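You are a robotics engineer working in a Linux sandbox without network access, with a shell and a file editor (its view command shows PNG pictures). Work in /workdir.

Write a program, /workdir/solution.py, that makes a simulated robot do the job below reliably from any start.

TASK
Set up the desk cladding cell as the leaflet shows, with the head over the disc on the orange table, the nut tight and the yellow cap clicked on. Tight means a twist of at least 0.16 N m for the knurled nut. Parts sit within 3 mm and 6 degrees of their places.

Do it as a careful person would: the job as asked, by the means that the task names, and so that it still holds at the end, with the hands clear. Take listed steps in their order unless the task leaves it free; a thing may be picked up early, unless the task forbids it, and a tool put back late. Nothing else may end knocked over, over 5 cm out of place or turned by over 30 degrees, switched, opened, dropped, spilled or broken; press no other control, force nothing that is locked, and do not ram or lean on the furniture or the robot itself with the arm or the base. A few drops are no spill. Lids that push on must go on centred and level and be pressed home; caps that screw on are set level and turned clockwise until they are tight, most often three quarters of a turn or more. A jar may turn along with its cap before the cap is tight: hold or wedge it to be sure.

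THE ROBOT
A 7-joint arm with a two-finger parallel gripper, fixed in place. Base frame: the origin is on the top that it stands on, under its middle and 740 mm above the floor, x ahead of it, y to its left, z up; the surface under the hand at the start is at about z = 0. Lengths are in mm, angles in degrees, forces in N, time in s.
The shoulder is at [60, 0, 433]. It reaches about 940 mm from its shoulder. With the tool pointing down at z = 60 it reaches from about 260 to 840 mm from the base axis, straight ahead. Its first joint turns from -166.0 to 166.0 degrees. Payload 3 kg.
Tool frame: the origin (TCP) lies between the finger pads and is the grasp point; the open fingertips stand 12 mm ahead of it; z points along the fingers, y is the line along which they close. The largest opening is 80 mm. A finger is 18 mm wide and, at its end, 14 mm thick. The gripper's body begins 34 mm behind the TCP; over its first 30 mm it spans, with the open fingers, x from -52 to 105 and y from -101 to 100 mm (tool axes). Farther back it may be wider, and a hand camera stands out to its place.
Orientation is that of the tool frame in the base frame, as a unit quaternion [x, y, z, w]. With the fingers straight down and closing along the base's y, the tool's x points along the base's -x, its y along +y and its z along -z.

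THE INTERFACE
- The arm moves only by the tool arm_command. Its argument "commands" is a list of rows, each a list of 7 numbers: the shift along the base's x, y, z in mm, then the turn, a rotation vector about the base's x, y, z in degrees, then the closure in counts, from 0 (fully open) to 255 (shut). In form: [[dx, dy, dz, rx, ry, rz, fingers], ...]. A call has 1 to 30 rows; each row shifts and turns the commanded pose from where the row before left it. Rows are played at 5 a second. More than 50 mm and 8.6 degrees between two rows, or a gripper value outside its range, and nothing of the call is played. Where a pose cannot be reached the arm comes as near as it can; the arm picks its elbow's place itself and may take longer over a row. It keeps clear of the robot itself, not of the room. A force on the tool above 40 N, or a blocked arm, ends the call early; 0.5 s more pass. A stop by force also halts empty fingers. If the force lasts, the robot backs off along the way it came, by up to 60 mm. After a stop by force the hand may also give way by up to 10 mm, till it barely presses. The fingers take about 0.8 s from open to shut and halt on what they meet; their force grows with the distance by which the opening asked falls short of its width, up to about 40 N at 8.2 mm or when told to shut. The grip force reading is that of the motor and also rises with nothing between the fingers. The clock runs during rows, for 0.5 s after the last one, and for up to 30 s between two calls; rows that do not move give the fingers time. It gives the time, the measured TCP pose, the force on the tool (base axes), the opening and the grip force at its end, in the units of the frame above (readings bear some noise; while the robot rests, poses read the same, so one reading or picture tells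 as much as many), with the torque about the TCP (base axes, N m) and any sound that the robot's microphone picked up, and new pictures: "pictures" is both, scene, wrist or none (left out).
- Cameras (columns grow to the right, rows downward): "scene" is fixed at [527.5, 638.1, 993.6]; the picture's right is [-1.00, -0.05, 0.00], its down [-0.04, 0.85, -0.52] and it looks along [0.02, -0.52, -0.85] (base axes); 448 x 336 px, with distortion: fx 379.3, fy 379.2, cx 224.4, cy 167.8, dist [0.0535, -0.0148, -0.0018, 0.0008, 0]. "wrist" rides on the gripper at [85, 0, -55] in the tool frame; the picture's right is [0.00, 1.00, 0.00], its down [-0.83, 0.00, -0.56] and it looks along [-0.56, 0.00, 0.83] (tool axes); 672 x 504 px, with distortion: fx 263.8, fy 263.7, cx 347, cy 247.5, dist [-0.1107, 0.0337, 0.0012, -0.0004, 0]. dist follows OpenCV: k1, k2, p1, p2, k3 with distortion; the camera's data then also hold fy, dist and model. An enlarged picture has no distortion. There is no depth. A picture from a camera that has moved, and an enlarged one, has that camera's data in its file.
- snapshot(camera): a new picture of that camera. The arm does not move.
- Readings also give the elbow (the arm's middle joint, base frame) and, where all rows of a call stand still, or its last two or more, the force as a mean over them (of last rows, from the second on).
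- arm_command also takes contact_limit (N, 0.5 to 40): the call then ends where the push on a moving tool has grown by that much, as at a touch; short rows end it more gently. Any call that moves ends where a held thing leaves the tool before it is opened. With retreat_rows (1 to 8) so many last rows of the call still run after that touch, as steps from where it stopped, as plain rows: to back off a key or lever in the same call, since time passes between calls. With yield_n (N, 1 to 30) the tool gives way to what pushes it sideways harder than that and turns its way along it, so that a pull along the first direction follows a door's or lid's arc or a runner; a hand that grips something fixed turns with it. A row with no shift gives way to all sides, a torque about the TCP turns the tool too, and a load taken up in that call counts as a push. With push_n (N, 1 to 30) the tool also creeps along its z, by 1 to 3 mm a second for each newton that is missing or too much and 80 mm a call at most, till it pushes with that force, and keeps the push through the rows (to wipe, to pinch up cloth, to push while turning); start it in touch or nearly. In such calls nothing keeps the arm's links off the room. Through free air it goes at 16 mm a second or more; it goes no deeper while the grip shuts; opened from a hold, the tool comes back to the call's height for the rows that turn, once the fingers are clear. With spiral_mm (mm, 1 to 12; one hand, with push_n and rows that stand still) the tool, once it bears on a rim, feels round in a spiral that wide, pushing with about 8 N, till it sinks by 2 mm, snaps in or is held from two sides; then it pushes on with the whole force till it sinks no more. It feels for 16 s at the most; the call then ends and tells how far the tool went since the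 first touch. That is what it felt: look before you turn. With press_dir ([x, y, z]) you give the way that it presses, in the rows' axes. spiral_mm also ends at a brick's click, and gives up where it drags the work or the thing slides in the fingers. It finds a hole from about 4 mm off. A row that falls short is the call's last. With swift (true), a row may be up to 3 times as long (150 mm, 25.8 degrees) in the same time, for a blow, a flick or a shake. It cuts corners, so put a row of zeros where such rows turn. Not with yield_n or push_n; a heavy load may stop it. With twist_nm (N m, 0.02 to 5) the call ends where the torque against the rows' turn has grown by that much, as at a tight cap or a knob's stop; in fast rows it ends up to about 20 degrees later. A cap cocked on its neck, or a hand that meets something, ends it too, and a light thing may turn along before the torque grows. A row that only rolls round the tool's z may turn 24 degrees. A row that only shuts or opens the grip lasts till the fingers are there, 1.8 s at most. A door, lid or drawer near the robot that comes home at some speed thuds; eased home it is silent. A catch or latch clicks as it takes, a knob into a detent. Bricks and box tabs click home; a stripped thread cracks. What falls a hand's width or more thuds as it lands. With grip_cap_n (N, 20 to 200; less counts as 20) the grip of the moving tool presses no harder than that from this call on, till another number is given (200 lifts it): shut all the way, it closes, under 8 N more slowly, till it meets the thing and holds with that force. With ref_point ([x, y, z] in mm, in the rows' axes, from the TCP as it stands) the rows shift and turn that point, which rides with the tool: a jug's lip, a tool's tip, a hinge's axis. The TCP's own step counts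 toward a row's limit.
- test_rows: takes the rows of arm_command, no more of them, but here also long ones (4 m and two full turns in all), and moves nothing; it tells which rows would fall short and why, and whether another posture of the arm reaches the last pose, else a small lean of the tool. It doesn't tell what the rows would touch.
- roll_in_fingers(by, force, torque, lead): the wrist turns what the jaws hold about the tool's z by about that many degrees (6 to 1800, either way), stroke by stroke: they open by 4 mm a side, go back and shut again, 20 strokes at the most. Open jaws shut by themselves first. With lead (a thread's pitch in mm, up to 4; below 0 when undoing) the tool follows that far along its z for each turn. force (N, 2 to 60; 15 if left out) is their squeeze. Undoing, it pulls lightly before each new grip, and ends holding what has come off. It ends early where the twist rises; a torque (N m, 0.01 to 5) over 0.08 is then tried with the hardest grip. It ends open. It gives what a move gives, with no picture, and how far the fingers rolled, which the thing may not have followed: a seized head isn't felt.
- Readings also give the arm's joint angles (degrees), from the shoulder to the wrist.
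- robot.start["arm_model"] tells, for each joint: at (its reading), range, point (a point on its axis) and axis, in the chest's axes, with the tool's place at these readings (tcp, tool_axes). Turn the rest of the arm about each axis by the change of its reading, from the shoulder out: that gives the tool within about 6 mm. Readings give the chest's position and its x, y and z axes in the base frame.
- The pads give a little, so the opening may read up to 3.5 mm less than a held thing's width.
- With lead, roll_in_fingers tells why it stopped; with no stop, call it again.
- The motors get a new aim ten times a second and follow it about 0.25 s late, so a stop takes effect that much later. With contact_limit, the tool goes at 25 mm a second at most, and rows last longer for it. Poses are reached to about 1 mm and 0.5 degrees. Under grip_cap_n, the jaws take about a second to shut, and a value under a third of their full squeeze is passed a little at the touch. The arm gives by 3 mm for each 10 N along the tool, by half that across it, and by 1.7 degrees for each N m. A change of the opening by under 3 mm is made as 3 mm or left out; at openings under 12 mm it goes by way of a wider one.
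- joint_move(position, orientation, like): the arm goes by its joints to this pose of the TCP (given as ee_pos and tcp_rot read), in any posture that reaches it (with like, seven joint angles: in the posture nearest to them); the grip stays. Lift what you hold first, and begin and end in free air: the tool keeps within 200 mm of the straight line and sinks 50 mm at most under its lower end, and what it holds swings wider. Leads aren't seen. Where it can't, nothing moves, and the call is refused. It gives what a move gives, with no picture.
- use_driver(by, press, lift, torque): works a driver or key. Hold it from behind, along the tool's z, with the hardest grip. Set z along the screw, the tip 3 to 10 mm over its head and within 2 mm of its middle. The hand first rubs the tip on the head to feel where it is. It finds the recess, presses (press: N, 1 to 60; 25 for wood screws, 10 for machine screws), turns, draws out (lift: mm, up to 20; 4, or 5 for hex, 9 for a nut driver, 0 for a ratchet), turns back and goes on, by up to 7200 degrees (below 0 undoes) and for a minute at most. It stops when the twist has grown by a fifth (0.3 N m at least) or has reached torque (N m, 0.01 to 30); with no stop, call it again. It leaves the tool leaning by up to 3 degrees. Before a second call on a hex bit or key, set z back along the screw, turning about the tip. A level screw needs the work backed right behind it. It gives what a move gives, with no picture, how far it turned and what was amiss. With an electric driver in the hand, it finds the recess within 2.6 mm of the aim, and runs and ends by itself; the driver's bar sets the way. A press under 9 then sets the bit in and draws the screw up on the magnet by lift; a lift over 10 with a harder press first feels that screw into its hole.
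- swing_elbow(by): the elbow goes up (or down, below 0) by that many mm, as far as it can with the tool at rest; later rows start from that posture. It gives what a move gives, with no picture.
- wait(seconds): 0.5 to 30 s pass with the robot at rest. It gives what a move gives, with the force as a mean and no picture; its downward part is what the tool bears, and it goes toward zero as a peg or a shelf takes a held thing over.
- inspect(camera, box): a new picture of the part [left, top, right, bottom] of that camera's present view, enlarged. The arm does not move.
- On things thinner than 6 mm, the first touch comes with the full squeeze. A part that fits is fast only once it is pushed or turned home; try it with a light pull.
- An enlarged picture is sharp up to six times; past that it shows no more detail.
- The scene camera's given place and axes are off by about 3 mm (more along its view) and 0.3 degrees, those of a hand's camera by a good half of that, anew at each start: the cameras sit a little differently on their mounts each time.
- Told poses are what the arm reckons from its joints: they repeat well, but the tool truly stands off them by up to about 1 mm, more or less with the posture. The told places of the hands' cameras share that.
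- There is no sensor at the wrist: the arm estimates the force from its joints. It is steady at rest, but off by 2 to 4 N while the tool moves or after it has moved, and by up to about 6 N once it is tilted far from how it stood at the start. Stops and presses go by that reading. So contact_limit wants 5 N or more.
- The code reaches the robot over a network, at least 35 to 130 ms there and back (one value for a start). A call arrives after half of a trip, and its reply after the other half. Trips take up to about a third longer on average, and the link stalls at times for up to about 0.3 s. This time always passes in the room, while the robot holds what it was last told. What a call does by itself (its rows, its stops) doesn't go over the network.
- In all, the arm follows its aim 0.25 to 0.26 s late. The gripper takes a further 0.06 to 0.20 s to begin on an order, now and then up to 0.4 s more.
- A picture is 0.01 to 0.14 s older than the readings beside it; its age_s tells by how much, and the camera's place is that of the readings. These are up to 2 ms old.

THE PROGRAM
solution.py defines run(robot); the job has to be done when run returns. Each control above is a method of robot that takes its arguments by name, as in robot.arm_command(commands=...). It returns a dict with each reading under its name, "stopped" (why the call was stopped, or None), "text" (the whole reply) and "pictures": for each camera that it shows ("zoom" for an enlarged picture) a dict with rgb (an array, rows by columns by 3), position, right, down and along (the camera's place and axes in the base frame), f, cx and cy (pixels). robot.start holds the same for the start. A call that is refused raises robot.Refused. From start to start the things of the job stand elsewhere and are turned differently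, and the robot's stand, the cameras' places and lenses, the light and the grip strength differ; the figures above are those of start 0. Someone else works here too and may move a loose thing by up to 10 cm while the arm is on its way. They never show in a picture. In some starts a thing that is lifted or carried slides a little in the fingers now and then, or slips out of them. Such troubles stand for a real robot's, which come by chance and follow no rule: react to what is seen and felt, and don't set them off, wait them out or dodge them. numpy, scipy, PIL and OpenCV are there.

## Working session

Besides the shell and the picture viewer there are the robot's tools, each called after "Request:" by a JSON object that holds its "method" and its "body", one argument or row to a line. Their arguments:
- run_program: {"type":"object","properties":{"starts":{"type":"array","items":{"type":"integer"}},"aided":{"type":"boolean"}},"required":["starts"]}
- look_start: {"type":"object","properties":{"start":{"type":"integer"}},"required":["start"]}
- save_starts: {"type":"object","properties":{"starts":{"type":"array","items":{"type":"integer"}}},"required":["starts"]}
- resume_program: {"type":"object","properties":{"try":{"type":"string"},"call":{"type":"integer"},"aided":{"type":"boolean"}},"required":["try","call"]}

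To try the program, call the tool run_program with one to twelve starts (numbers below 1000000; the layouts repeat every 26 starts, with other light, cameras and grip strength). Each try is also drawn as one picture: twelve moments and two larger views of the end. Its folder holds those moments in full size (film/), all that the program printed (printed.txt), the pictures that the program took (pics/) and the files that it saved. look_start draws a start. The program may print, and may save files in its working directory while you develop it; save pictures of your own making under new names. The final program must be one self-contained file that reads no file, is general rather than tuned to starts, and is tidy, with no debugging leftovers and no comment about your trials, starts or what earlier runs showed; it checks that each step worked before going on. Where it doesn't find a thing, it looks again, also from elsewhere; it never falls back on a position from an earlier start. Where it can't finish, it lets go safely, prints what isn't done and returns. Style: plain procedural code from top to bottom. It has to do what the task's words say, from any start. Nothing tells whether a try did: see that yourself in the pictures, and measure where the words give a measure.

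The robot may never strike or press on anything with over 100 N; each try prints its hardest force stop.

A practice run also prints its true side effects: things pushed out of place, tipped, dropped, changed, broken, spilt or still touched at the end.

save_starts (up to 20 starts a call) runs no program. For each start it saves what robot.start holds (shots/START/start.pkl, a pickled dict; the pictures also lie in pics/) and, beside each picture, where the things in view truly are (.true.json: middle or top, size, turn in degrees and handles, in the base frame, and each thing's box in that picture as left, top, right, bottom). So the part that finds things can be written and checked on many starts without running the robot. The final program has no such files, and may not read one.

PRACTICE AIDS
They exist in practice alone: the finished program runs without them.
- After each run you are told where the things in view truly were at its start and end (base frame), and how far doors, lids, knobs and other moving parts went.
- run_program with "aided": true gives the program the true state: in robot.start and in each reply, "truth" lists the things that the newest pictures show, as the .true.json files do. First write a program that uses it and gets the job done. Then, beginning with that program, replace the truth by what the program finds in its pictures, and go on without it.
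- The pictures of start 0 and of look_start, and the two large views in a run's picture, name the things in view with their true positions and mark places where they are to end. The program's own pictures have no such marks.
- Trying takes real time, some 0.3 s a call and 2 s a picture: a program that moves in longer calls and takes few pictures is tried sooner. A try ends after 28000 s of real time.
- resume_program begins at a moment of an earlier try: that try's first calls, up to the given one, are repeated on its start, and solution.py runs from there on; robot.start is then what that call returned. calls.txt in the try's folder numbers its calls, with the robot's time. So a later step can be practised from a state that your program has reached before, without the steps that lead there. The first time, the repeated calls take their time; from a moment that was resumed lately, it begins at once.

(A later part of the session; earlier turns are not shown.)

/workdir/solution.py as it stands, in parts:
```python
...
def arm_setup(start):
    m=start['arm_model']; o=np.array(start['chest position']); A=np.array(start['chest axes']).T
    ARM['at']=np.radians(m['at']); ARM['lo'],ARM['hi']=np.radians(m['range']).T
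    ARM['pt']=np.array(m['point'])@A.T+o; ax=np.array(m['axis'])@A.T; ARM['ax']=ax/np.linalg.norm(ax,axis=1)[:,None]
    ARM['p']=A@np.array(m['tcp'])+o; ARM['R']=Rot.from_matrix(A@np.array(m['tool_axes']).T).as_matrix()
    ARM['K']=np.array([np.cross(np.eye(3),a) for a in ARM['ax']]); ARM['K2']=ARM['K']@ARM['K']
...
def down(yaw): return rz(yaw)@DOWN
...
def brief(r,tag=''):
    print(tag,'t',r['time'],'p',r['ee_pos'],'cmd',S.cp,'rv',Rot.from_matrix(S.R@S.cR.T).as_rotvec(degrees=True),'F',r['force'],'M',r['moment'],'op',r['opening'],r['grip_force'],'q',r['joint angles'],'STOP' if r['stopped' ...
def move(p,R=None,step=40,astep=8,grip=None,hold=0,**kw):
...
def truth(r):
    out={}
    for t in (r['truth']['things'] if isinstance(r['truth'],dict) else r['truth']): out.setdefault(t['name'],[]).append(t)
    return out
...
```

View /workdir/tmp/m.png

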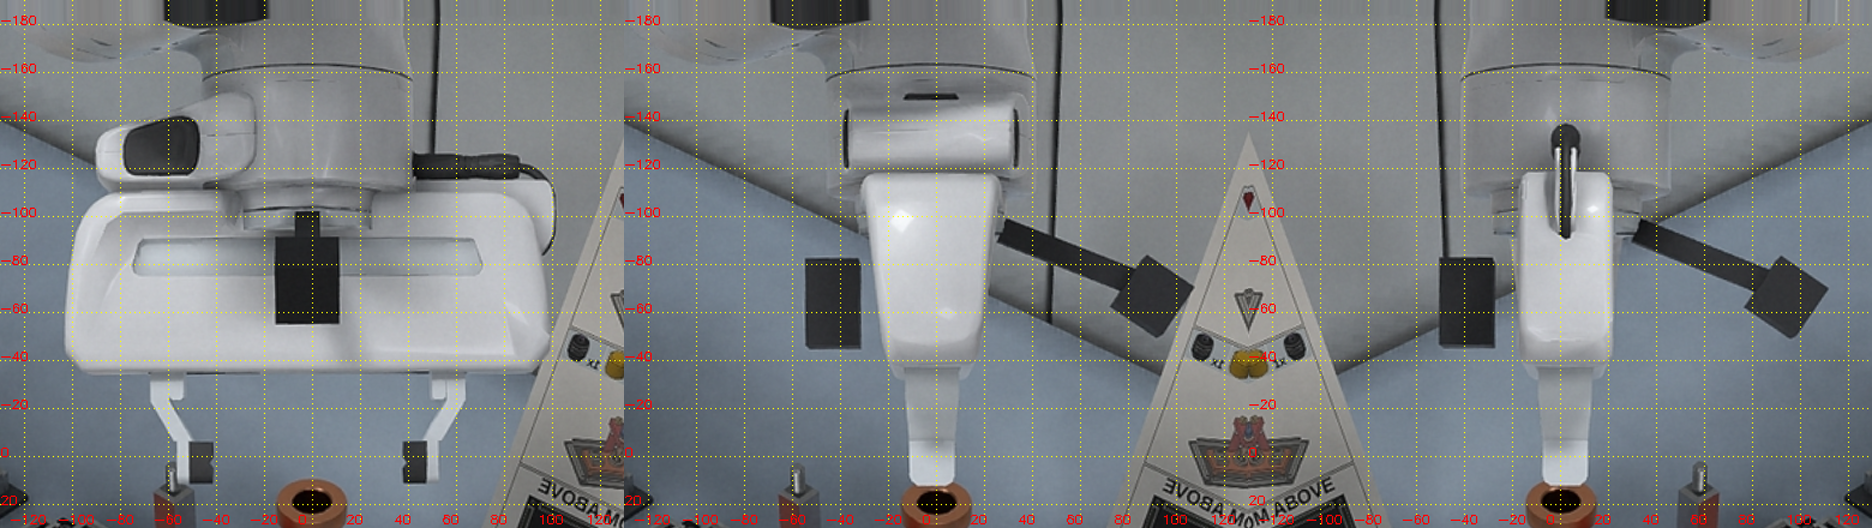

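View /workdir/tmp/m2.png

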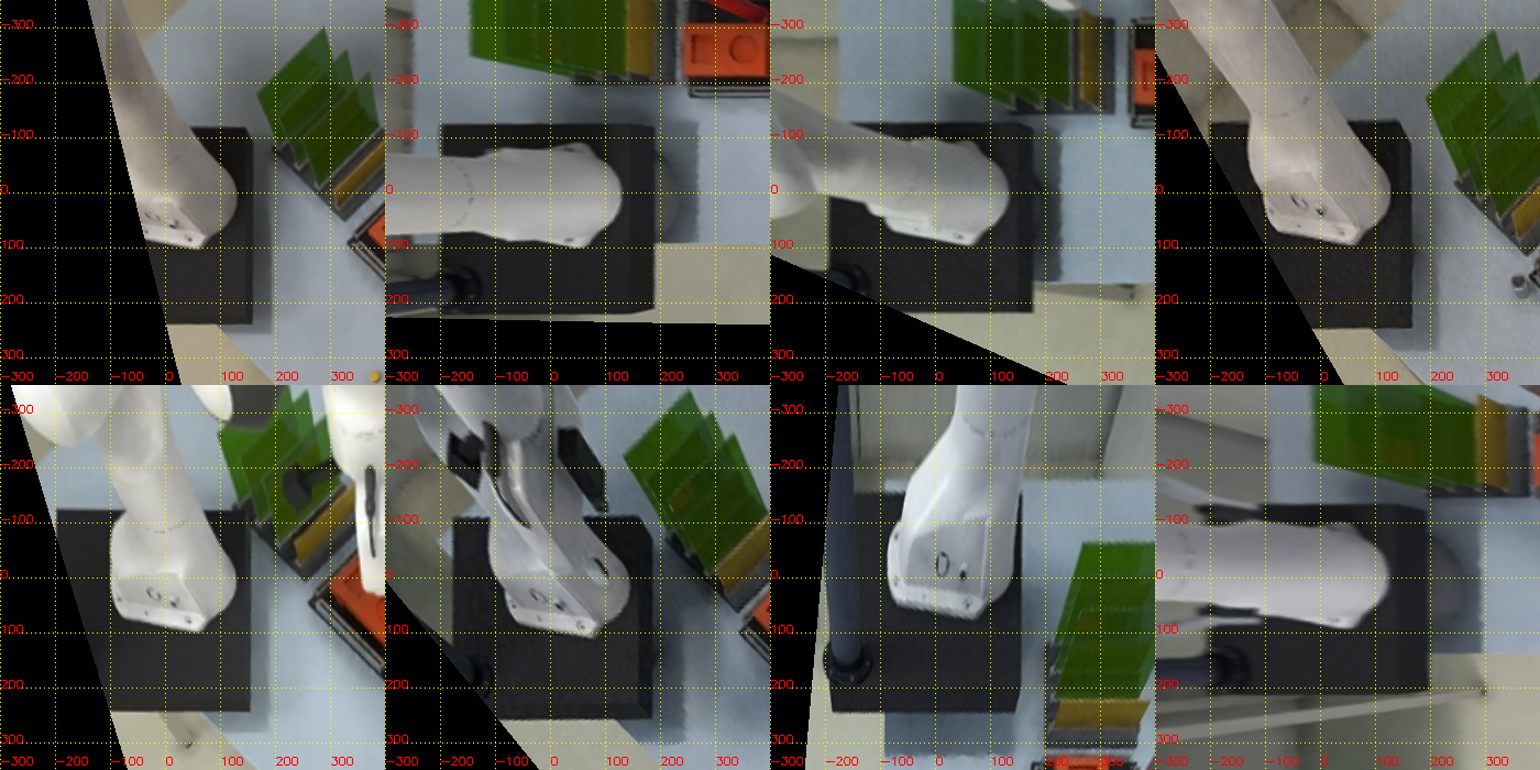

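```bash
mkdir -p /workdir/src; cd /workdir/src; cat > 10_geometry.py <<'EOF'
"""Sets up the desk cladding cell in the leaflet's order.

Every thing is a solid made of boxes and rods. Its edges are fitted to the hand camera's pictures,
grasps and paths are checked against a height map of the desk, and each part is measured once more
in the hand, over its place, and after it is let go. Lengths are in mm; poses are 4 x 4 matrices.
"""
from types import SimpleNamespace

import cv2
import numpy as np
from scipy.spatial.transform import Rotation


class Trouble(Exception):
    """A step did not go as it should."""


S = SimpleNamespace()
X, Y, Z = np.eye(3)


# ---------------------------------------------------------------- poses and solids

def turn(axis, degrees):
    return Rotation.from_rotvec(np.radians(degrees) * np.asarray(axis, float)).as_matrix()


def pose(position=(0, 0, 0), rotation=None):
    T = np.eye(4)
    T[:3, 3] = position
    if rotation is not None:
        T[:3, :3] = rotation
    return T


def nudge(step):
    """The pose of a small step: a shift, then a rotation vector in degrees."""
    return pose(step[:3], turn(step[3:], 1))


def lifted(T, height):
    return pose(Z * height) @ T


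def apply(T, points):
    return np.asarray(points, float) @ T[:3, :3].T + T[:3, 3]


def unapply(T, points):
    return (np.asarray(points, float) - T[:3, 3]) @ T[:3, :3]


def unit(v):
    return v / (np.linalg.norm(v, axis=-1, keepdims=True) + 1e-9)


def angle(u, v):
    return np.degrees(np.arccos(np.clip(unit(u) @ unit(v), -1, 1)))


def rotation_between(A, B):
    """The rotation vector, in degrees and base axes, that turns pose A into pose B."""
    return Rotation.from_matrix(B[:3, :3] @ A[:3, :3].T).as_rotvec(degrees=True)


def swing(u, v):
    """The least rotation that takes direction u to direction v."""
    axis = np.cross(u, v)
    if np.linalg.norm(axis) < 1e-6:
        axis = np.cross(u, X if abs(u[0]) < 0.9 else Y)
    return turn(unit(axis), angle(u, v))


def box(x, y, z0, z1, a, b, a1=None, b1=None, cut=False):
    """An upright box with half sizes a, b at its foot and a1, b1 at its top; a cut one is a hole."""
    return False, x, y, z0, z1, a, b, a1 or a, b1 or b, cut


def rod(x, y, z0, z1, r, r1=None, cut=False):
    return True, x, y, z0, z1, r, r, r1 or r, r1 or r, cut


def distance(shape, points):
    """Signed distance of points from a solid, below zero inside."""
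    x, y, z = np.moveaxis(np.asarray(points, np.float32), -1, 0)
    solid = np.full(x.shape, 1e4, np.float32)
    hollow = solid.copy()
    for is_rod, cx, cy, z0, z1, a, b, a1, b1, cut in shape:
        dz = np.maximum(z0 - z, z - z1)
        if (a, b) != (a1, b1):
            share = np.clip((z - z0) / (z1 - z0), 0, 1)
            a, b = a + (a1 - a) * share, b + (b1 - b) * share
        if is_rod:
            side = np.hypot(x - cx, y - cy) - a
            outside = np.maximum(side, 0) ** 2
        else:
            dx, dy = np.abs(x - cx) - a, np.abs(y - cy) - b
            side, outside = np.maximum(dx, dy), np.maximum(dx, 0) ** 2 + np.maximum(dy, 0) ** 2
        d = np.sqrt(outside + np.maximum(dz, 0) ** 2) + np.minimum(np.maximum(side, dz), 0)
        if cut:
            hollow = np.minimum(hollow, d)
        else:
            solid = np.minimum(solid, d)
    return np.maximum(solid, -hollow)


@lru_cache(None)
def skin(shape, step):
    """Points about a step apart on the faces of a solid, its holes taken as filled."""
    def spread(lo, hi):
        return np.linspace(lo, hi, int(np.ceil((hi - lo) / step)) + 1)

    points = []
    for is_rod, x, y, z0, z1, a0, b0, a1, b1, cut in shape:
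        for z in [] if cut else spread(z0, z1):
            a, b = np.interp(z, (z0, z1), (a0, a1)), np.interp(z, (z0, z1), (b0, b1))
            if is_rod:
                rings = [(r, spread(0, 2 * np.pi * r) / r) for r in (spread(0.1, a) if z in (z0, z1) else [a])]
                u, v = np.concatenate([[r * np.cos(phi), r * np.sin(phi)] for r, phi in rings], 1)
            else:
                u, v = np.meshgrid(spread(-a, a), spread(-b, b))
                keep = (np.abs(u) == a) | (np.abs(v) == b) | (z in (z0, z1))
                u, v = u[keep], v[keep]
            points.append(np.stack([x + u, y + v, np.full(len(u), z)], 1))
    return np.concatenate(points)


def middle(shape):
    points = skin(shape, 6)
    return (points.min(0) + points.max(0)) / 2


def radius(shape):
    return np.linalg.norm(skin(shape, 6) - middle(shape), axis=1).max()


def hidden(shape, points, eye):
    """Which points the solid hides from the eye, all in the solid's own frame."""
    length = np.linalg.norm(eye - points, axis=1)
    ray = unit(eye - points)
    along = np.full(len(points), 0.5)
    hit = np.zeros(len(points), bool)
    live = np.arange(len(points))
    for _ in range(70):
        if not len(live):
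            break
        d = distance(shape, points[live] + ray[live] * along[live, None])
        hit[live[d < -0.2]] = True
        along[live] += np.maximum(d, np.minimum(0.5 + 0.1 * along[live], 2))
        live = live[(d >= -0.2) & (along[live] < length[live])]
    return hit


def edges(shape, eye, step):
    """Points on the edges and outlines of a solid that the eye sees, and the edges' directions."""
    points, directions = [], []

    def add_line(p, q):
        p, q = np.array(p, float), np.array(q, float)
        n = int(np.clip(np.linalg.norm(q - p) / step, 1, 50))
        points.append(p + (np.arange(n)[:, None] + 0.5) / n * (q - p))
        directions.append(np.tile(unit(q - p), (n, 1)))

    for is_rod, x, y, z0, z1, a0, b0, a1, b1, cut in shape:
        for z, a, b in (z0, a0, b0), (z1, a1, b1):
            if is_rod:
                phi = np.linspace(0, 2 * np.pi, int(np.clip(2 * np.pi * a / step, 10, 120)), endpoint=False)
                points.append(np.stack([x + a * np.cos(phi), y + a * np.sin(phi), np.full(len(phi), z)], 1))
                directions.append(np.stack([-np.sin(phi), np.cos(phi), np.zeros(len(phi))], 1))
            else:
                for s in -1, 1:
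                    add_line([x - a, y + s * b, z], [x + a, y + s * b, z])
                    add_line([x + s * a, y - b, z], [x + s * a, y + b, z])
        if is_rod:
            ratio = (a0 + (a1 - a0) * (eye[2] - z0) / (z1 - z0)) / (np.hypot(eye[0] - x, eye[1] - y) + 1e-6)
            sides = [] if cut or abs(ratio) > 0.98 else [-np.arccos(ratio), np.arccos(ratio)]
            phi = np.arctan2(eye[1] - y, eye[0] - x) + np.array(sides)
            corners = zip(np.cos(phi), np.sin(phi))
        else:
            corners = (-1, -1), (-1, 1), (1, -1), (1, 1)
        for u, v in corners:
            add_line([x + u * a0, y + v * b0, z0], [x + u * a1, y + v * b1, z1])
    points, directions = np.concatenate(points), np.concatenate(directions)
    keep = np.abs(distance(shape, points)) < 0.15
    keep[keep] = ~hidden(shape, points[keep], eye)
    return points[keep], directions[keep]


EOF
sed -i 's/^from types import SimpleNamespace/from functools import lru_cache\nfrom types import SimpleNamespace/' 10_geometry.py
cat > 20_things.py <<'EOF'
# ---------------------------------------------------------------- the kit and the robot's hand
# The cell's frame: origin under the middle of its plate, x toward the post's side, y toward the disc's.

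def rail(x, y, foot, along_x):
    def piece(z0, z1, length, width, mouth, cut):
        sizes = (length, width, length, mouth) if along_x else (width, length, mouth, length)
        return box(x, y, foot + z0, foot + z1, *sizes, cut=cut)

    return piece(0, 16, 89.6, 7.4, 7.4, False), piece(0, 12, 86.4, 2.8, 2.8, True), piece(12, 16, 86.4, 2.8, 4.4, True)


RACK_SLOTS = [pose([15, -172 - 56 * i, 6]) for i in range(4)]
TUBE = np.array([100, 312.5, 90.5])
SHAPES = {
    "cell": (box(0, 0, 0, 8, 107.5, 116), box(-22, 0, 30, 44, 50, 80),
             rod(-22, 38, 38, 44, 28.7, cut=True), box(-22, -42, 38, 44, 28.7, 22.7, cut=True),
             rod(58, 38, 8, 16, 22), rod(58, 38, 16, 100, 17), box(58, 38, 100, 141, 8, 8),
             box(58, 38, 141, 143.5, 8, 8, 6, 6), rod(58, 38, 143.5, 158, 3.95),
             *rail(98, 0, 8, False), *rail(-98, 0, 8, False), *rail(0, 105, 8, True), *rail(0, -105, 8, True)),
    "rack": (box(15, -255.5, 0, 6, 95, 104.3), *(p for T in RACK_SLOTS for p in rail(*T[:3, 3], True))),
    "holder": (box(100, 243, 0, 14, 32, 98), rod(*TUBE[:2], 14, TUBE[2], 21), rod(*TUBE[:2], 14, TUBE[2], 17.2, cut=True),
               rod(100, 176.5, 4, 14, 14.6, cut=True), rod(100, 244.5, 4, 14, 11.6, cut=True)),
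    "leaflet": (box(0, 0, 0, 297, 1, 210),),
    "stand": (box(-22, 45, 60, 102, 180, 172), rod(60, 0, 102, 500, 72), box(-20, 0, 102, 250, 80, 95),
              rod(-160, 170, 102, 1000, 45)),
    "disc": (rod(0, 0, 0, 18, 27.8),),
    "block": (box(0, 0, 0, 24, 22, 28), box(0, 12, 20, 24, 13.5, 8, cut=True), box(0, -12, 20, 24, 13.5, 8, cut=True)),
    "collar": (rod(0, 0, 0, 22, 17), rod(0, 0, 0, 22, 12, cut=True)),
    "arm": (box(0, 0, 0, 22, 22, 62), box(0, 40, 0, 22, 8.35, 8.35, cut=True), rod(0, -40, 0, 22, 16.5, cut=True)),
    "nut": (rod(0, 0, 0, 15, 13.85), rod(0, 0, 0, 15, 4.3, cut=True)),
    "nozzle": (rod(0, 0, 0, 52, 4.2, 16), rod(0, 0, 52, 74, 16), rod(0, 0, 74, 86, 20.9), rod(0, 0, 56, 86, 11.9, cut=True)),
    "body": (rod(0, 0, 0, 10, 11), rod(0, 0, 10, 48, 21.9), rod(0, 0, 37, 48, 14.45, cut=True), rod(0, 0, 0, 37, 6.9, cut=True)),
    "lens": (rod(0, 0, 0, 10, 14), rod(0, 0, 10, 35, 18), rod(0, 0, 35, 44, 5.1)),
    "cap": (rod(0, 0, 0, 14.5, 9.5), rod(0, 0, 14.5, 16, 9.5, 8), rod(0, 0, 0, 11, 5.3, cut=True)),
    "guard": (box(0, 0, 0, 52, 85, 2),),
}
PANELS = ["panel 1", "panel 2", "panel 3"]
SHAPES.update({name: (box(0, 0, 0, 125, 85, 2),) for name in PANELS})
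SHEETS = PANELS + ["guard"]
ROUND = ["disc", "collar", "nut", "nozzle", "body", "lens", "cap"]
LOOSE = ["disc", "block", "collar", "arm", "nut", "nozzle", "body", "lens", "cap"]

PALM = (box(0, 0, -105, -34, 31, 101, 20, 101),)
HAND = PALM + (box(-41, 0, -83, -44, 11, 17), box(90, 0, -82, -46, 17, 13), box(52, 0, -98, -68, 24, 5),
               rod(0, 0, -165, -105, 45), box(0, -60, -147, -105, 36, 27))
PAD = 3
DOWN = np.diag([-1.0, 1.0, -1.0])


def fingers(opening):
    pieces = (-6, 12, 0, 14.3, 9), (-15, -6, 9, 19, 10), (-24, -15, 14, 24.5, 10.5), (-34, -24, 12, 24.5, 11)
    return tuple(box(0, side * (round(opening) + inner + outer) / 2, z0, z1, width, (outer - inner) / 2)
                 for side in (-1, 1) for z0, z1, inner, outer, width in pieces)


EOF
cat > 30_arm.py <<'EOF'
# ---------------------------------------------------------------- the arm's joints

def learn_arm(start):
    model, origin, axes = start["arm_model"], np.array(start["chest position"]), np.array(start["chest axes"])
    S.rest = np.radians(model["at"])
    S.low, S.high = np.radians(np.array(model["range"]) + [4, -4]).T
    S.low[3] = np.radians(33)
    S.pivots, S.axes = np.array(model["point"]) @ axes + origin, unit(np.array(model["axis"]) @ axes)
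    S.rest_tool = pose(np.array(model["tcp"]) @ axes + origin,
                       Rotation.from_matrix((np.array(model["tool_axes"]) @ axes).T).as_matrix())
    S.shoulder = S.pivots[0]


def forward(joints):
    """Tool poses, and the joints' pivots and axes, for rows of joint angles."""
    n = len(joints)
    R, shift = np.tile(np.eye(3), (n, 1, 1)), np.zeros((n, 3))
    pivots, axes = np.empty((n, 7, 3)), np.empty((n, 7, 3))
    for j in range(7):
        pivots[:, j], axes[:, j] = R @ S.pivots[j] + shift, R @ S.axes[j]
        K, a = np.cross(np.eye(3), S.axes[j]), (joints[:, j] - S.rest[j])[:, None, None]
        R = R @ (np.eye(3) + np.sin(a) * K + (1 - np.cos(a)) * (K @ K))
        shift = pivots[:, j] - R @ S.pivots[j]
    T = np.tile(np.eye(4), (n, 1, 1))
    T[:, :3, :3], T[:, :3, 3] = R, shift
    return T @ S.rest_tool, pivots, axes


def inverse(tools, joints, rounds=30):
    """Joint angles near the given ones for each tool pose, and whether they reach it."""
    joints = np.clip(joints, S.low, S.high)
    for _ in range(rounds):
        T, pivots, axes = forward(joints)
        twist = Rotation.from_matrix(tools[:, :3, :3] @ T[:, :3, :3].transpose(0, 2, 1)).as_rotvec()
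        error = np.concatenate([(tools[:, :3, 3] - T[:, :3, 3]) / 300, twist], 1)
        reached = np.linalg.norm(error, axis=1) < 0.002
        if reached.all():
            break
        J = np.concatenate([np.cross(axes, T[:, None, :3, 3] - pivots) / 300, axes], 2)
        for _ in range(2):
            step = (J @ np.linalg.solve(J.transpose(0, 2, 1) @ J + 5e-4 * np.eye(6), error[..., None]))[..., 0]
            J = J * ~((joints <= S.low) & (step < 0) | (joints >= S.high) & (step > 0))[..., None]
        joints = np.clip(joints + step / np.maximum(1, np.abs(step).max(1, keepdims=True) / 0.4), S.low, S.high)
    return joints, reached


def awkwardness(joints):
    room = np.degrees(np.minimum(joints - S.low, S.high - joints))
    return (1.2 * joints[..., 2] ** 2 + 0.4 * joints[..., 4] ** 2
            + (np.maximum(0, 1 - room / [15, 10, 15, 12, 15, 15, 25]) ** 2).sum(-1))


def postures(tools, ground=None):
    """The easiest joint angles for each tool pose and their awkwardness, infinite where there are none."""
    tools = np.asarray(tools)
    seeds = np.radians([[-1.2 * swung, 15, swung, 115, 0, 45, roll] for swung in (0, -45, 45) for roll in (-150, -45, 60)])
    reach = tools[:, :2, 3] - S.shoulder[:2]
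    start = seeds + np.arctan2(reach[:, 1], reach[:, 0])[:, None, None] * np.eye(7)[0]
    joints, reached = inverse(np.repeat(tools, len(seeds), 0), start.reshape(-1, 7))
    if ground is not None:
        reached &= arm_room(ground, joints) > 0
    cost = np.where(reached, awkwardness(joints), np.inf).reshape(len(tools), -1)
    best = np.arange(len(tools)), cost.argmin(1)
    return joints.reshape(len(tools), -1, 7)[best], cost[best]


# ---------------------------------------------------------------- room to move

MAP_CORNER, MAP_SIZE = np.array([-700, -1100]), (960, 1104)


def grow(heights, cells):
    return cv2.dilate(heights, cv2.getStructuringElement(cv2.MORPH_ELLIPSE, (2 * cells + 1, 2 * cells + 1)))


def map_index(points, pitch=2):
    index = ((points[..., :2] - MAP_CORNER) / pitch).astype(int)
    return tuple(np.clip(index[..., k], 0, MAP_SIZE[k] * 2 // pitch - 1) for k in (0, 1))


def height_map(without=()):
    """Heights of all known things on a 2 mm grid, widened by 2, 6 and 14 mm and by the arm's girth."""
    heights = np.zeros(MAP_SIZE, np.float32)
    for name, T in S.things.items():
        if name not in without and name != S.held:
            shape = WOBBLY_NOZZLE if name == "nozzle" and T[2, 2] > 0.9 and T[2, 3] < 10 else SHAPES[name]
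            points = apply(T, skin(shape, 4 if name in ("stand", "leaflet") else 1.4))
            np.maximum.at(heights, map_index(points), points[:, 2])
    tight = grow(heights, 1)
    wide = grow(tight, 2)
    coarse = heights.reshape(MAP_SIZE[0] // 4, 4, -1, 4).max((1, 3))
    girth = np.max([grow(coarse, cells) + rise for cells, rise in ((8, 22), (7, 42), (5, 57), (3, 63))], 0)
    return SimpleNamespace(bare=heights, tight=tight, wide=wide, roomy=grow(wide, 4), girth=girth)


def headroom(heights, poses, points):
    """For each pose, how far the points that ride with it stay above the heights."""
    world = points.astype(np.float32) @ poses[:, :3, :3].transpose(0, 2, 1).astype(np.float32) + poses[:, None, :3, 3]
    return (world[..., 2] - heights[map_index(world)]).min(1)


def arm_room(ground, joints):
    """How far the wrist, the forearm and the elbow stay above the things on the desk."""
    T, pivots, axes = forward(joints)
    wrist, side, back = pivots[:, 5], axes[:, 5], -axes[:, 4]
    balls = np.stack([T[:, :3, 3] - 205 * T[:, :3, 2], wrist, wrist + 70 * side, wrist + 60 * (side + back),
                      wrist + 50 * side + 130 * back, wrist + 25 * side + 200 * back, wrist + 270 * back, pivots[:, 3]], 1)
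    own_base = np.linalg.norm(balls[..., :2] - S.shoulder[:2], axis=-1) < 230
    own_base[:, :5] = False
    return np.where(own_base, 99, balls[..., 2] - ground.girth[map_index(balls, 8)]).min(1)


def carried_points():
    points = [skin(HAND, 14), skin(fingers(S.opening), 10)]
    if S.held:
        points.append(apply(S.in_hand, skin(SHAPES[S.held], 9)))
    return np.concatenate(points)


# ---------------------------------------------------------------- moving

def note(reply):
    """Keeps the readings of a reply."""
    S.tool = pose(reply["ee_pos"], Rotation.from_quat(reply["tcp_rot"]).as_matrix())
    S.joints, S.opening, S.force = np.radians(reply["joint angles"]), reply["opening"], np.array(reply["force"])
    dbg_reply(reply)  #DBG
    return reply


def play(rows, **options):
    for first in range(0, len(rows), 30):
        commands = [[float(v) for v in row] + [S.closure] for row in rows[first:first + 30]]
        reply = note(S.robot.arm_command(commands=commands, **options))
        if reply["stopped"] or "fell short" in reply["text"]:
            break
    return reply


def rows_to(tool, stride):
    step = np.concatenate([tool[:3, 3] - S.tool[:3, 3], rotation_between(S.tool, tool)])
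    n = int(max(np.linalg.norm(step[:3]) / stride, np.linalg.norm(step[3:]) / 8)) + 1
    return [step / n] * n


def off_by(tool):
    return np.linalg.norm(tool[:3, 3] - S.tool[:3, 3]), np.linalg.norm(rotation_between(S.tool, tool))


def check_arrival(tool, reply):
    if S.held and S.opening < S.held_width - 4:
        raise Trouble(f"the {S.held} slipped out of the fingers")
    shift, twist = off_by(tool)
    if reply["stopped"] or shift > 6 or twist > 3:
        raise Trouble(f"the arm stopped {shift:.0f} mm short: {reply['stopped']}")


def line(tool, stride=30, **options):
    check_arrival(tool, play(rows_to(tool, stride), **options))


def settle(tool, within=0.2):
    """Goes to a pose in a straight line and takes out what the servos leave over."""
    for _ in range(5):
        shift, twist = off_by(tool)
        if shift < within and twist < within:
            break
        line(tool)


def set_jaws(opening):
    S.closure = int(round(255 * (1 - np.clip(opening, 0, 80) / 80.2)))
    return play([np.zeros(6)] * 2)


def by_joints(tool, joints):
    try:
        reply = S.robot.joint_move(position=tool[:3, 3].tolist(), like=np.degrees(joints).tolist(),
                                   orientation=Rotation.from_matrix(tool[:3, :3]).as_quat().tolist())
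    except S.robot.Refused as refusal:
        raise Trouble(f"the arm can't go there: {refusal}")
    check_arrival(tool, note(reply))


def sweep(first, last):
    """Joint angles at short steps along the way between two postures."""
    return np.linspace(first, last, int(np.abs(last - first).max() / 0.03) + 2)


def ways_up(tool, joints, ground, points):
    """Poses from this one upward, each with its joint angles; they edge outward where the arm folds too far."""
    ways = [(tool, joints)]
    outward = unit((tool[:3, 3] - S.shoulder) * [1, 1, 0])
    while tool[2, 3] < 430:
        options = np.array([pose(Z * 45 + outward * out) @ tool for out in (0, 20, 45, -20, -45)])
        reached_by, good = inverse(options, np.tile(joints, (len(options), 1)))
        good &= np.abs(reached_by - joints).max(1) < 0.5
        good[1:] &= headroom(ground.wide, lifted(options[1:], -35), points) > 0
        if not good.any():
            break
        tool, joints = options[good.argmax()], reached_by[good.argmax()]
        ways.append((tool, joints))
    return ways


def travel(tool, joints, ground):
    """Goes to a pose in free air: up, across by the joints as low as is clear, and down."""
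    points = carried_points()
    ups, downs = ways_up(S.tool, S.joints, ground, points), ways_up(tool, joints, ground, points)
    for i, j in sorted(np.ndindex(len(ups), len(downs)), key=sum):
        path = sweep(ups[i][1], downs[j][1])
        poses = forward(path)[0]
        if arm_room(ground, path).min() > 5 and headroom(ground.roomy, poses, points).min() > 18:
            break
    else:
        raise Trouble("there is no clear way for the arm")
    log("travel", i, j, "to", tool[:3, 3], "q", np.degrees(joints).round())  #DBG
    if i:
        play_through([way[0] for way in ups[1:i + 1]])
    length = np.linalg.norm(np.diff(poses[:, :3, 3], axis=0), axis=1).sum()
    for k in np.linspace(0, len(path) - 1, int(length / 350) + 2)[1:-1].astype(int):
        by_joints(poses[k], path[k])
    by_joints(*downs[j])
    if j:
        play_through([way[0] for way in downs[j - 1::-1]])


def play_through(tools):
    rows = []
    for before, after in zip([S.tool] + tools, tools):
        rows += [np.concatenate([after[:3, 3] - before[:3, 3], rotation_between(before, after)]) / 2] * 2
    check_arrival(tools[-1], play(rows))


EOF
sed -i 's/^PALM = /WOBBLY_NOZZLE = (rod(0, 0, 0, 92, 28),)\n\nPALM = /' 20_things.py
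cat > 05_debug.py <<'EOF'
# ---- debugging aids, left out of the final build
import os, pickle, time
np.set_printoptions(precision=2, suppress=True, linewidth=220)
DBG = SimpleNamespace(file=None, t0=time.time(), truth={}, sim=0, n=0, quiet=False)
def log(*a):
    if DBG.quiet: return
    if DBG.file is None: DBG.file = open("log.txt", "w")
    print(f"[{DBG.sim:.0f}s {time.time()-DBG.t0:.0f}r]", *[round(float(x), 2) if isinstance(x, (float, np.floating)) else x for x in a], file=DBG.file, flush=True)
def dbg_reply(r):
    DBG.sim = r["time"]; DBG.n += 1
    odd = [l for l in r["text"].split("\n") if l.split(":")[0] not in ("time", "ee_pos", "tcp_rot", "force", "moment", "opening", "grip_force", "joint angles", "elbow", "chest position", "chest axes", "joints allow a turn about the tool's z of", "mean force")]
    log("   .", r["ee_pos"], "F", r["force"], "op", r["opening"], r["grip_force"], "q", np.round(r["joint angles"]).astype(int), *odd)
    seen = {}
    for t in r.get("truth", []):
        k = t["name"]; seen[k] = seen.get(k, 0) + 1; k += str(seen[k])
        old = DBG.truth.get(k)
        if old and "panel" not in k and (np.linalg.norm(np.subtract(old["centre"], t["centre"])) > 1.5 or abs(old["tilt"] - t["tilt"]) > 1):
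            log("      truth", t["name"], t["centre"], "yaw", t["yaw"], "tilt", t["tilt"])
        DBG.truth[k] = t
def dump(name, what):
    pickle.dump(what, open(name + ".pkl", "wb"))


EOF
cat > ../build.py <<'EOF'
import sys,glob,re
final='final' in sys.argv
extra=[a for a in sys.argv[1:] if a.endswith('.py')]
fs=sorted(f for f in glob.glob('/workdir/src/[1-9]*.py'))
if not final: fs.insert(1,'/workdir/src/05_debug.py')
t=''.join(open(f).read() for f in fs+extra)
if final: t=''.join(l for l in t.splitlines(True) if '#DBG' not in l)
open('/workdir/solution.py','w').write(t.rstrip()+'\n')
if not final and not extra: open('/workdir/sol.py','w').write(t)
EOF
cat > 40_pictures.py <<'EOF'
# ---------------------------------------------------------------- pictures

def make_view(picture, on_hand=True):
    told = pose(picture["position"], Rotation.from_matrix(
        np.stack([picture["right"], picture["down"], picture["along"]], 1)).as_matrix())
    rgb = np.asarray(picture["rgb"])
    view = SimpleNamespace(told=told, T=told @ nudge(S.mount_error) if on_hand else told, f=picture["f"],
                           centre=np.array([picture["cx"], picture["cy"]]), lens=picture.get("dist"), rgb=rgb,
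                           log=cv2.GaussianBlur(np.log(rgb.astype(np.float32) + 25), (0, 0), 0.8), in_front={})
    if on_hand:
        view.tool = told @ np.linalg.inv(S.mount)
        view.in_front["hand"] = PALM + fingers(S.opening), view.tool
    return view


def project(view, points):
    local = unapply(view.T, points)
    flat = local[..., :2] / np.maximum(local[..., 2:], 1e-3)
    if view.lens is not None:
        k1, k2, p1, p2 = view.lens[:4]
        x, y = flat[..., 0], flat[..., 1]
        r2 = np.minimum(x * x + y * y, 6)
        gain = 1 + k1 * r2 + k2 * r2 * r2
        flat = np.stack([x * gain + 2 * p1 * x * y + p2 * (r2 + 2 * x * x),
                         y * gain + p1 * (r2 + 2 * y * y) + 2 * p2 * x * y], -1)
    return view.centre + view.f * flat


def in_picture(view, pixels, border=3):
    return ((pixels > border) & (pixels < np.array(view.rgb.shape[1::-1]) - 1 - border)).all(-1)


def sample(image, pixels):
    """An image's values at any array of pixel places."""
    flat = pixels.reshape(-1, 2).astype(np.float32)
    grid = np.concatenate([flat, np.zeros((-len(flat) % 2048, 2), np.float32)]).reshape(-1, 2048, 2)
    values = cv2.remap(image, grid, None, cv2.INTER_LINEAR, borderMode=cv2.BORDER_REPLICATE)
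    return values.reshape(grid.size // 2, -1)[:len(flat)].reshape(pixels.shape[:-1] + (-1,))


def picture_of(points=None, margin=0, camera="wrist"):
    """A new view, enlarged round the given points if there are any."""
    if points is None:
        picture = S.robot.snapshot(camera=camera)["pictures"][camera]
    else:
        whole = S.cameras[camera]
        if camera == "wrist":
            whole.T = S.tool @ S.mount
        size = np.array(whole.rgb.shape[1::-1])
        pixels = np.clip(project(whole, points), 0, size)
        spare = margin * whole.f / np.linalg.norm(np.mean(points, 0) - whole.T[:3, 3])
        half = size / 2 * np.clip(((np.ptp(pixels, axis=0) + 2 * spare + 8) / size).max(), 1 / 6, 0.98)
        centre = np.clip((pixels.min(0) + pixels.max(0)) / 2, half, size - half)
        frame = np.concatenate([centre - half, centre + half]).round().astype(int).tolist()
        picture = S.robot.inspect(camera=camera, box=frame)["pictures"]["zoom"]
    view = make_view(picture, camera == "wrist")
    if S.held:
        view.in_front[S.held] = SHAPES[S.held], S.tool @ S.in_hand
    return view


def look_down(spot, height, ground):
    """Takes the hand's camera over a spot of the desk, or as near as the arm gets."""
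    tools, costs = [], []
    inward = unit((S.shoulder - spot) * [1, 1, 0])
    for back in -160, -80, 0, 80, 160, 240, 320:
        eye = np.array([*spot[:2], height]) + back * inward
        for yaw in range(0, 360, 45):
            R = swing(-Z, unit(spot - eye)) @ turn(Z, yaw) @ turn(Y, 16) @ DOWN
            tools.append(pose(eye - R @ S.mount[:3, 3], R))
            costs.append(abs(back) / 60)
    joints, effort = postures(tools, ground)
    cost = costs + effort + 0.3 * np.abs(joints - S.joints).max(1)
    cost[headroom(ground.roomy, np.array(tools), carried_points()) < 25] = np.inf
    if not np.isfinite(cost.min()):
        raise Trouble("the camera can't be taken there")
    travel(tools[cost.argmin()], joints[cost.argmin()], ground)


def overview():
    """A view, enlarged twice, of what lies ahead of the fingers."""
    width, height = S.cameras["wrist"].rgb.shape[1::-1]
    frame = [width // 4, height // 14, 3 * width // 4, height // 14 + height // 2]
    return make_view(S.robot.inspect(camera="wrist", box=frame)["pictures"]["zoom"])


def begin(robot):
    S.robot, S.held, S.closure, S.mount_error = robot, None, 0, np.zeros(6)
    S.things = {"stand": pose()}
    learn_arm(robot.start)
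    note(robot.start)
    S.cameras = {name: make_view(picture, False) for name, picture in robot.start["pictures"].items()}
    S.mount = np.linalg.inv(S.tool) @ S.cameras["wrist"].T


EOF
cd ..; cat > e3.py <<'EOF'
def slim(v):
    d=dict(vars(v)); d.pop('log'); d['in_front']={k:(s,T) for k,(s,T) in v.in_front.items()}; return d
def run(robot):
    begin(robot)
    g=[t for t in robot.start['truth'] if 'guard' in t['name']][0]
    C=pose([*g['centre'][:2],0],turn(Z,g['yaw']))@pose([-15,172,0])
    for n in ('cell','rack','holder'): S.things[n]=C
    S.things['leaflet']=C@pose([218,320,0],turn(Y,27))
    for n,T in zip(['guard']+PANELS,RACK_SLOTS): S.things[n]=C@T
    ground=height_map()
    out={'C':C,'mount':S.mount,'survey':[],'calib':[]}
    try:
        look_down(C[:3,3],480,ground); out['first']=slim(picture_of())
        tools=[pose([*C[:2,3],300],turn(Z,y)@DOWN) for y in range(0,360,15)]
        q,c=postures(tools,ground); k=np.argmin(c+3*np.abs(q[:,6]-np.radians(-180)))
        travel(tools[k],q[k],ground)
        for i in range(4):
            if i: by_joints(S.tool@pose(rotation=turn(Z,90)),S.joints+np.radians(90)*np.eye(7)[6])
            out['calib'].append(slim(picture_of(apply(C,skin(SHAPES['cell'],20)))))
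        for x,y in ((80,-20),(80,200),(80,420),(-170,420),(-170,200),(-170,-20)):
            look_down(apply(C,[x,y,0]),480,ground); out['survey'].append(slim(overview()))
        T=lifted(S.tool,-60)
        for k in range(3):
            T=pose([5,3,-20])@T; line(T); log('settle0',off_by(T))
            for i in range(3): line(T); log('settle',off_by(T))
    except Trouble as e: log('TROUBLE',e)
    dump('data',out)
EOF
python3 build.py e3.py
```

```text
(no output)
```

Request:
{"method": "run_program", "body": {
  "starts": [0,4,5,8],
  "aided": true
}}

```text
start 0: the program ran to its end; ended at 43 s after 34 calls; force stops 0; side effects: none; picture: runs/006_start0/film.png
truly, at the start (base frame, mm): workpiece disc middle [571.0, 160.0, 9.0], turned 64.0 degrees; small die block middle [788.0, 310.0, 12.0], turned 57.0 degrees; height collar middle [670.0, -109.0, 11.0], turned 56.0 degrees; head arm middle [667.0, 284.0, 11.0], turned 40.0 degrees; powder nozzle middle [588.0, -25.0, 43.0], turned -173.0 degrees; head body middle [483.0, 335.0, 24.0], turned 131.0 degrees; lens barrel middle [663.0, 83.0, 26.0], turned -135.0 degrees; green screen panel middle [277.0, -182.0, 69.0], turned -45.0 degrees; green screen panel middle [238.0, -222.0, 69.0], turned -45.0 degrees; green screen panel middle [317.0, -143.0, 69.0], turned -45.0 degrees; gold spatter guard middle [356.0, -103.0, 32.0], turned -45.0 degrees; knurled nut middle [580.0, 247.0, 8.0], turned -36.0 degrees; yellow dust cap middle [367.0, 295.0, 8.0], turned 176.0 degrees
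truly, at the end (base frame, mm): workpiece disc middle [571.0, 160.0, 9.0], turned 64.0 degrees; small die block middle [788.0, 310.0, 12.0], turned 57.0 degrees; height collar middle [670.0, -109.0, 11.0], turned 56.0 degrees; head arm middle [667.0, 284.0, 11.0], turned 40.0 degrees; powder nozzle middle [588.0, -25.0, 43.0], turned -173.0 degrees; head body middle [483.0, 335.0, 24.0], turned 131.0 degrees; lens barrel middle [663.0, 83.0, 26.0], turned -135.0 degrees; green screen panel middle [317.0, -143.0, 69.0], turned -45.0 degrees; gold spatter guard middle [356.0, -103.0, 32.0], turned -45.0 degrees; knurled nut middle [580.0, 247.0, 8.0], turned -36.0 degrees; yellow dust cap middle [367.0, 295.0, 8.0], turned 176.0 degrees

start 4: the program ran to its end; ended at 43 s after 34 calls; force stops 0; side effects: none; picture: runs/006_start4/film.png
truly, at the start (base frame, mm): workpiece disc middle [305.0, 498.0, 9.0], turned 34.0 degrees; small die block middle [477.0, 367.0, 12.0], turned 119.0 degrees; height collar middle [125.0, 364.0, 11.0], turned 143.0 degrees; head arm middle [282.0, 659.0, 11.0], turned 4.0 degrees; powder nozzle middle [359.0, 629.0, 13.0], turned -149.0 degrees; head body middle [38.0, 522.0, 24.0], turned -136.0 degrees; lens barrel middle [192.0, 567.0, 22.0], turned 162.0 degrees; green screen panel middle [325.0, 67.0, 69.0], turned 0.0 degrees; green screen panel middle [325.0, 11.0, 69.0], turned 0.0 degrees; green screen panel middle [325.0, 123.0, 69.0], turned 0.0 degrees; gold spatter guard middle [325.0, 179.0, 32.0], turned 0.0 degrees; knurled nut middle [471.0, 550.0, 8.0], turned -153.0 degrees; yellow dust cap middle [137.0, 635.0, 8.0], turned 147.0 degrees
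truly, at the end (base frame, mm): workpiece disc middle [305.0, 498.0, 9.0], turned 34.0 degrees; small die block middle [477.0, 367.0, 12.0], turned 119.0 degrees; height collar middle [125.0, 364.0, 11.0], turned 143.0 degrees; head arm middle [282.0, 659.0, 11.0], turned 4.0 degrees; powder nozzle middle [359.0, 629.0, 13.0], turned -149.0 degrees; head body middle [38.0, 522.0, 24.0], turned -136.0 degrees; lens barrel middle [192.0, 567.0, 22.0], turned 162.0 degrees; green screen panel middle [325.0, 67.0, 69.0], turned 0.0 degrees; green screen panel middle [325.0, 11.0, 69.0], turned 0.0 degrees; green screen panel middle [325.0, 123.0, 69.0], turned 0.0 degrees; gold spatter guard middle [325.0, 179.0, 32.0], turned 0.0 degrees; knurled nut middle [471.0, 550.0, 8.0], turned -153.0 degrees; yellow dust cap middle [137.0, 635.0, 8.0], turned 147.0 degrees

start 5: the program ran to its end; ended at 42 s after 34 calls; force stops 0; side effects: none; picture: runs/006_start5/film.png
truly, at the start (base frame, mm): workpiece disc middle [349.0, 721.0, 9.0], turned 84.0 degrees; small die block middle [251.0, 421.0, 12.0], turned 82.0 degrees; height collar middle [419.0, 654.0, 11.0], turned 0.0 degrees; head arm middle [284.0, 589.0, 11.0], turned 90.0 degrees; powder nozzle middle [303.0, 426.0, 28.0], turned 82.0 degrees; head body middle [86.0, 432.0, 24.0], turned 47.0 degrees; lens barrel middle [523.0, 287.0, 22.0], turned 135.0 degrees; green screen panel middle [325.0, -33.0, 69.0], turned 0.0 degrees; green screen panel middle [325.0, -89.0, 69.0], turned 0.0 degrees; green screen panel middle [325.0, 23.0, 69.0], turned 0.0 degrees; gold spatter guard middle [325.0, 79.0, 32.0], turned 0.0 degrees; knurled nut middle [159.0, 408.0, 8.0],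 turned -88.0 degrees; yellow dust cap middle [266.0, 528.0, 8.0], turned -77.0 degrees
truly, at the end (base frame, mm): workpiece disc middle [349.0, 721.0, 9.0], turned 84.0 degrees; small die block middle [251.0, 421.0, 12.0], turned 82.0 degrees; height collar middle [419.0, 654.0, 11.0], turned 0.0 degrees; head arm middle [284.0, 589.0, 11.0], turned 90.0 degrees; powder nozzle middle [303.0, 426.0, 28.0], turned 82.0 degrees; head body middle [86.0, 432.0, 24.0], turned 47.0 degrees; lens barrel middle [523.0, 287.0, 22.0], turned 135.0 degrees; green screen panel middle [325.0, -33.0, 69.0], turned 0.0 degrees; green screen panel middle [325.0, -89.0, 69.0], turned 0.0 degrees; green screen panel middle [325.0, 23.0, 69.0], turned 0.0 degrees; gold spatter guard middle [325.0, 79.0, 32.0], turned 0.0 degrees; knurled nut middle [159.0, 408.0, 8.0], turned -88.0 degrees; yellow dust cap middle [266.0, 528.0, 8.0], turned -77.0 degrees

start 8: the program ran to its end; ended at 45 s after 35 calls; force stops 0; side effects: none; picture: runs/006_start8/film.png
truly, at the start (base frame, mm): workpiece disc middle [655.0, 485.0, 9.0], turned 45.0 degrees; small die block middle [644.0, 303.0, 12.0], turned 6.0 degrees; height collar middle [422.0, 330.0, 11.0], turned 133.0 degrees; head arm middle [737.0, 245.0, 11.0], turned -42.0 degrees; powder nozzle middle [672.0, 46.0, 43.0], turned -137.0 degrees; head body middle [824.0, 154.0, 24.0], turned 68.0 degrees; lens barrel middle [411.0, 222.0, 22.0], turned -129.0 degrees; green screen panel middle [348.0, -112.0, 69.0], turned -45.0 degrees; green screen panel middle [308.0, -151.0, 69.0], turned -45.0 degrees; green screen panel middle [388.0, -72.0, 69.0], turned -45.0 degrees; gold spatter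 guard middle [427.0, -32.0, 32.0], turned -45.0 degrees; knurled nut middle [628.0, 9.0, 8.0], turned 49.0 degrees; yellow dust cap middle [483.0, 301.0, 8.0], turned 97.0 degrees
truly, at the end (base frame, mm): workpiece disc middle [655.0, 485.0, 9.0], turned 45.0 degrees; small die block middle [644.0, 303.0, 12.0], turned 6.0 degrees; height collar middle [422.0, 330.0, 11.0], turned 133.0 degrees; head arm middle [737.0, 245.0, 11.0], turned -42.0 degrees; powder nozzle middle [672.0, 46.0, 43.0], turned -137.0 degrees; head body middle [824.0, 154.0, 24.0], turned 68.0 degrees; lens barrel middle [411.0, 222.0, 22.0], turned -129.0 degrees; green screen panel middle [348.0, -112.0, 69.0], turned -45.0 degrees; green screen panel middle [308.0, -151.0, 69.0], turned -45.0 degrees; green screen panel middle [388.0, -72.0, 69.0], turned -45.0 degrees; gold spatter guard middle [427.0, -32.0, 32.0], turned -45.0 degrees; knurled nut middle [628.0, 9.0, 8.0], turned 49.0 degrees; yellow dust cap middle [483.0, 301.0, 8.0], turned 97.0 degrees
```

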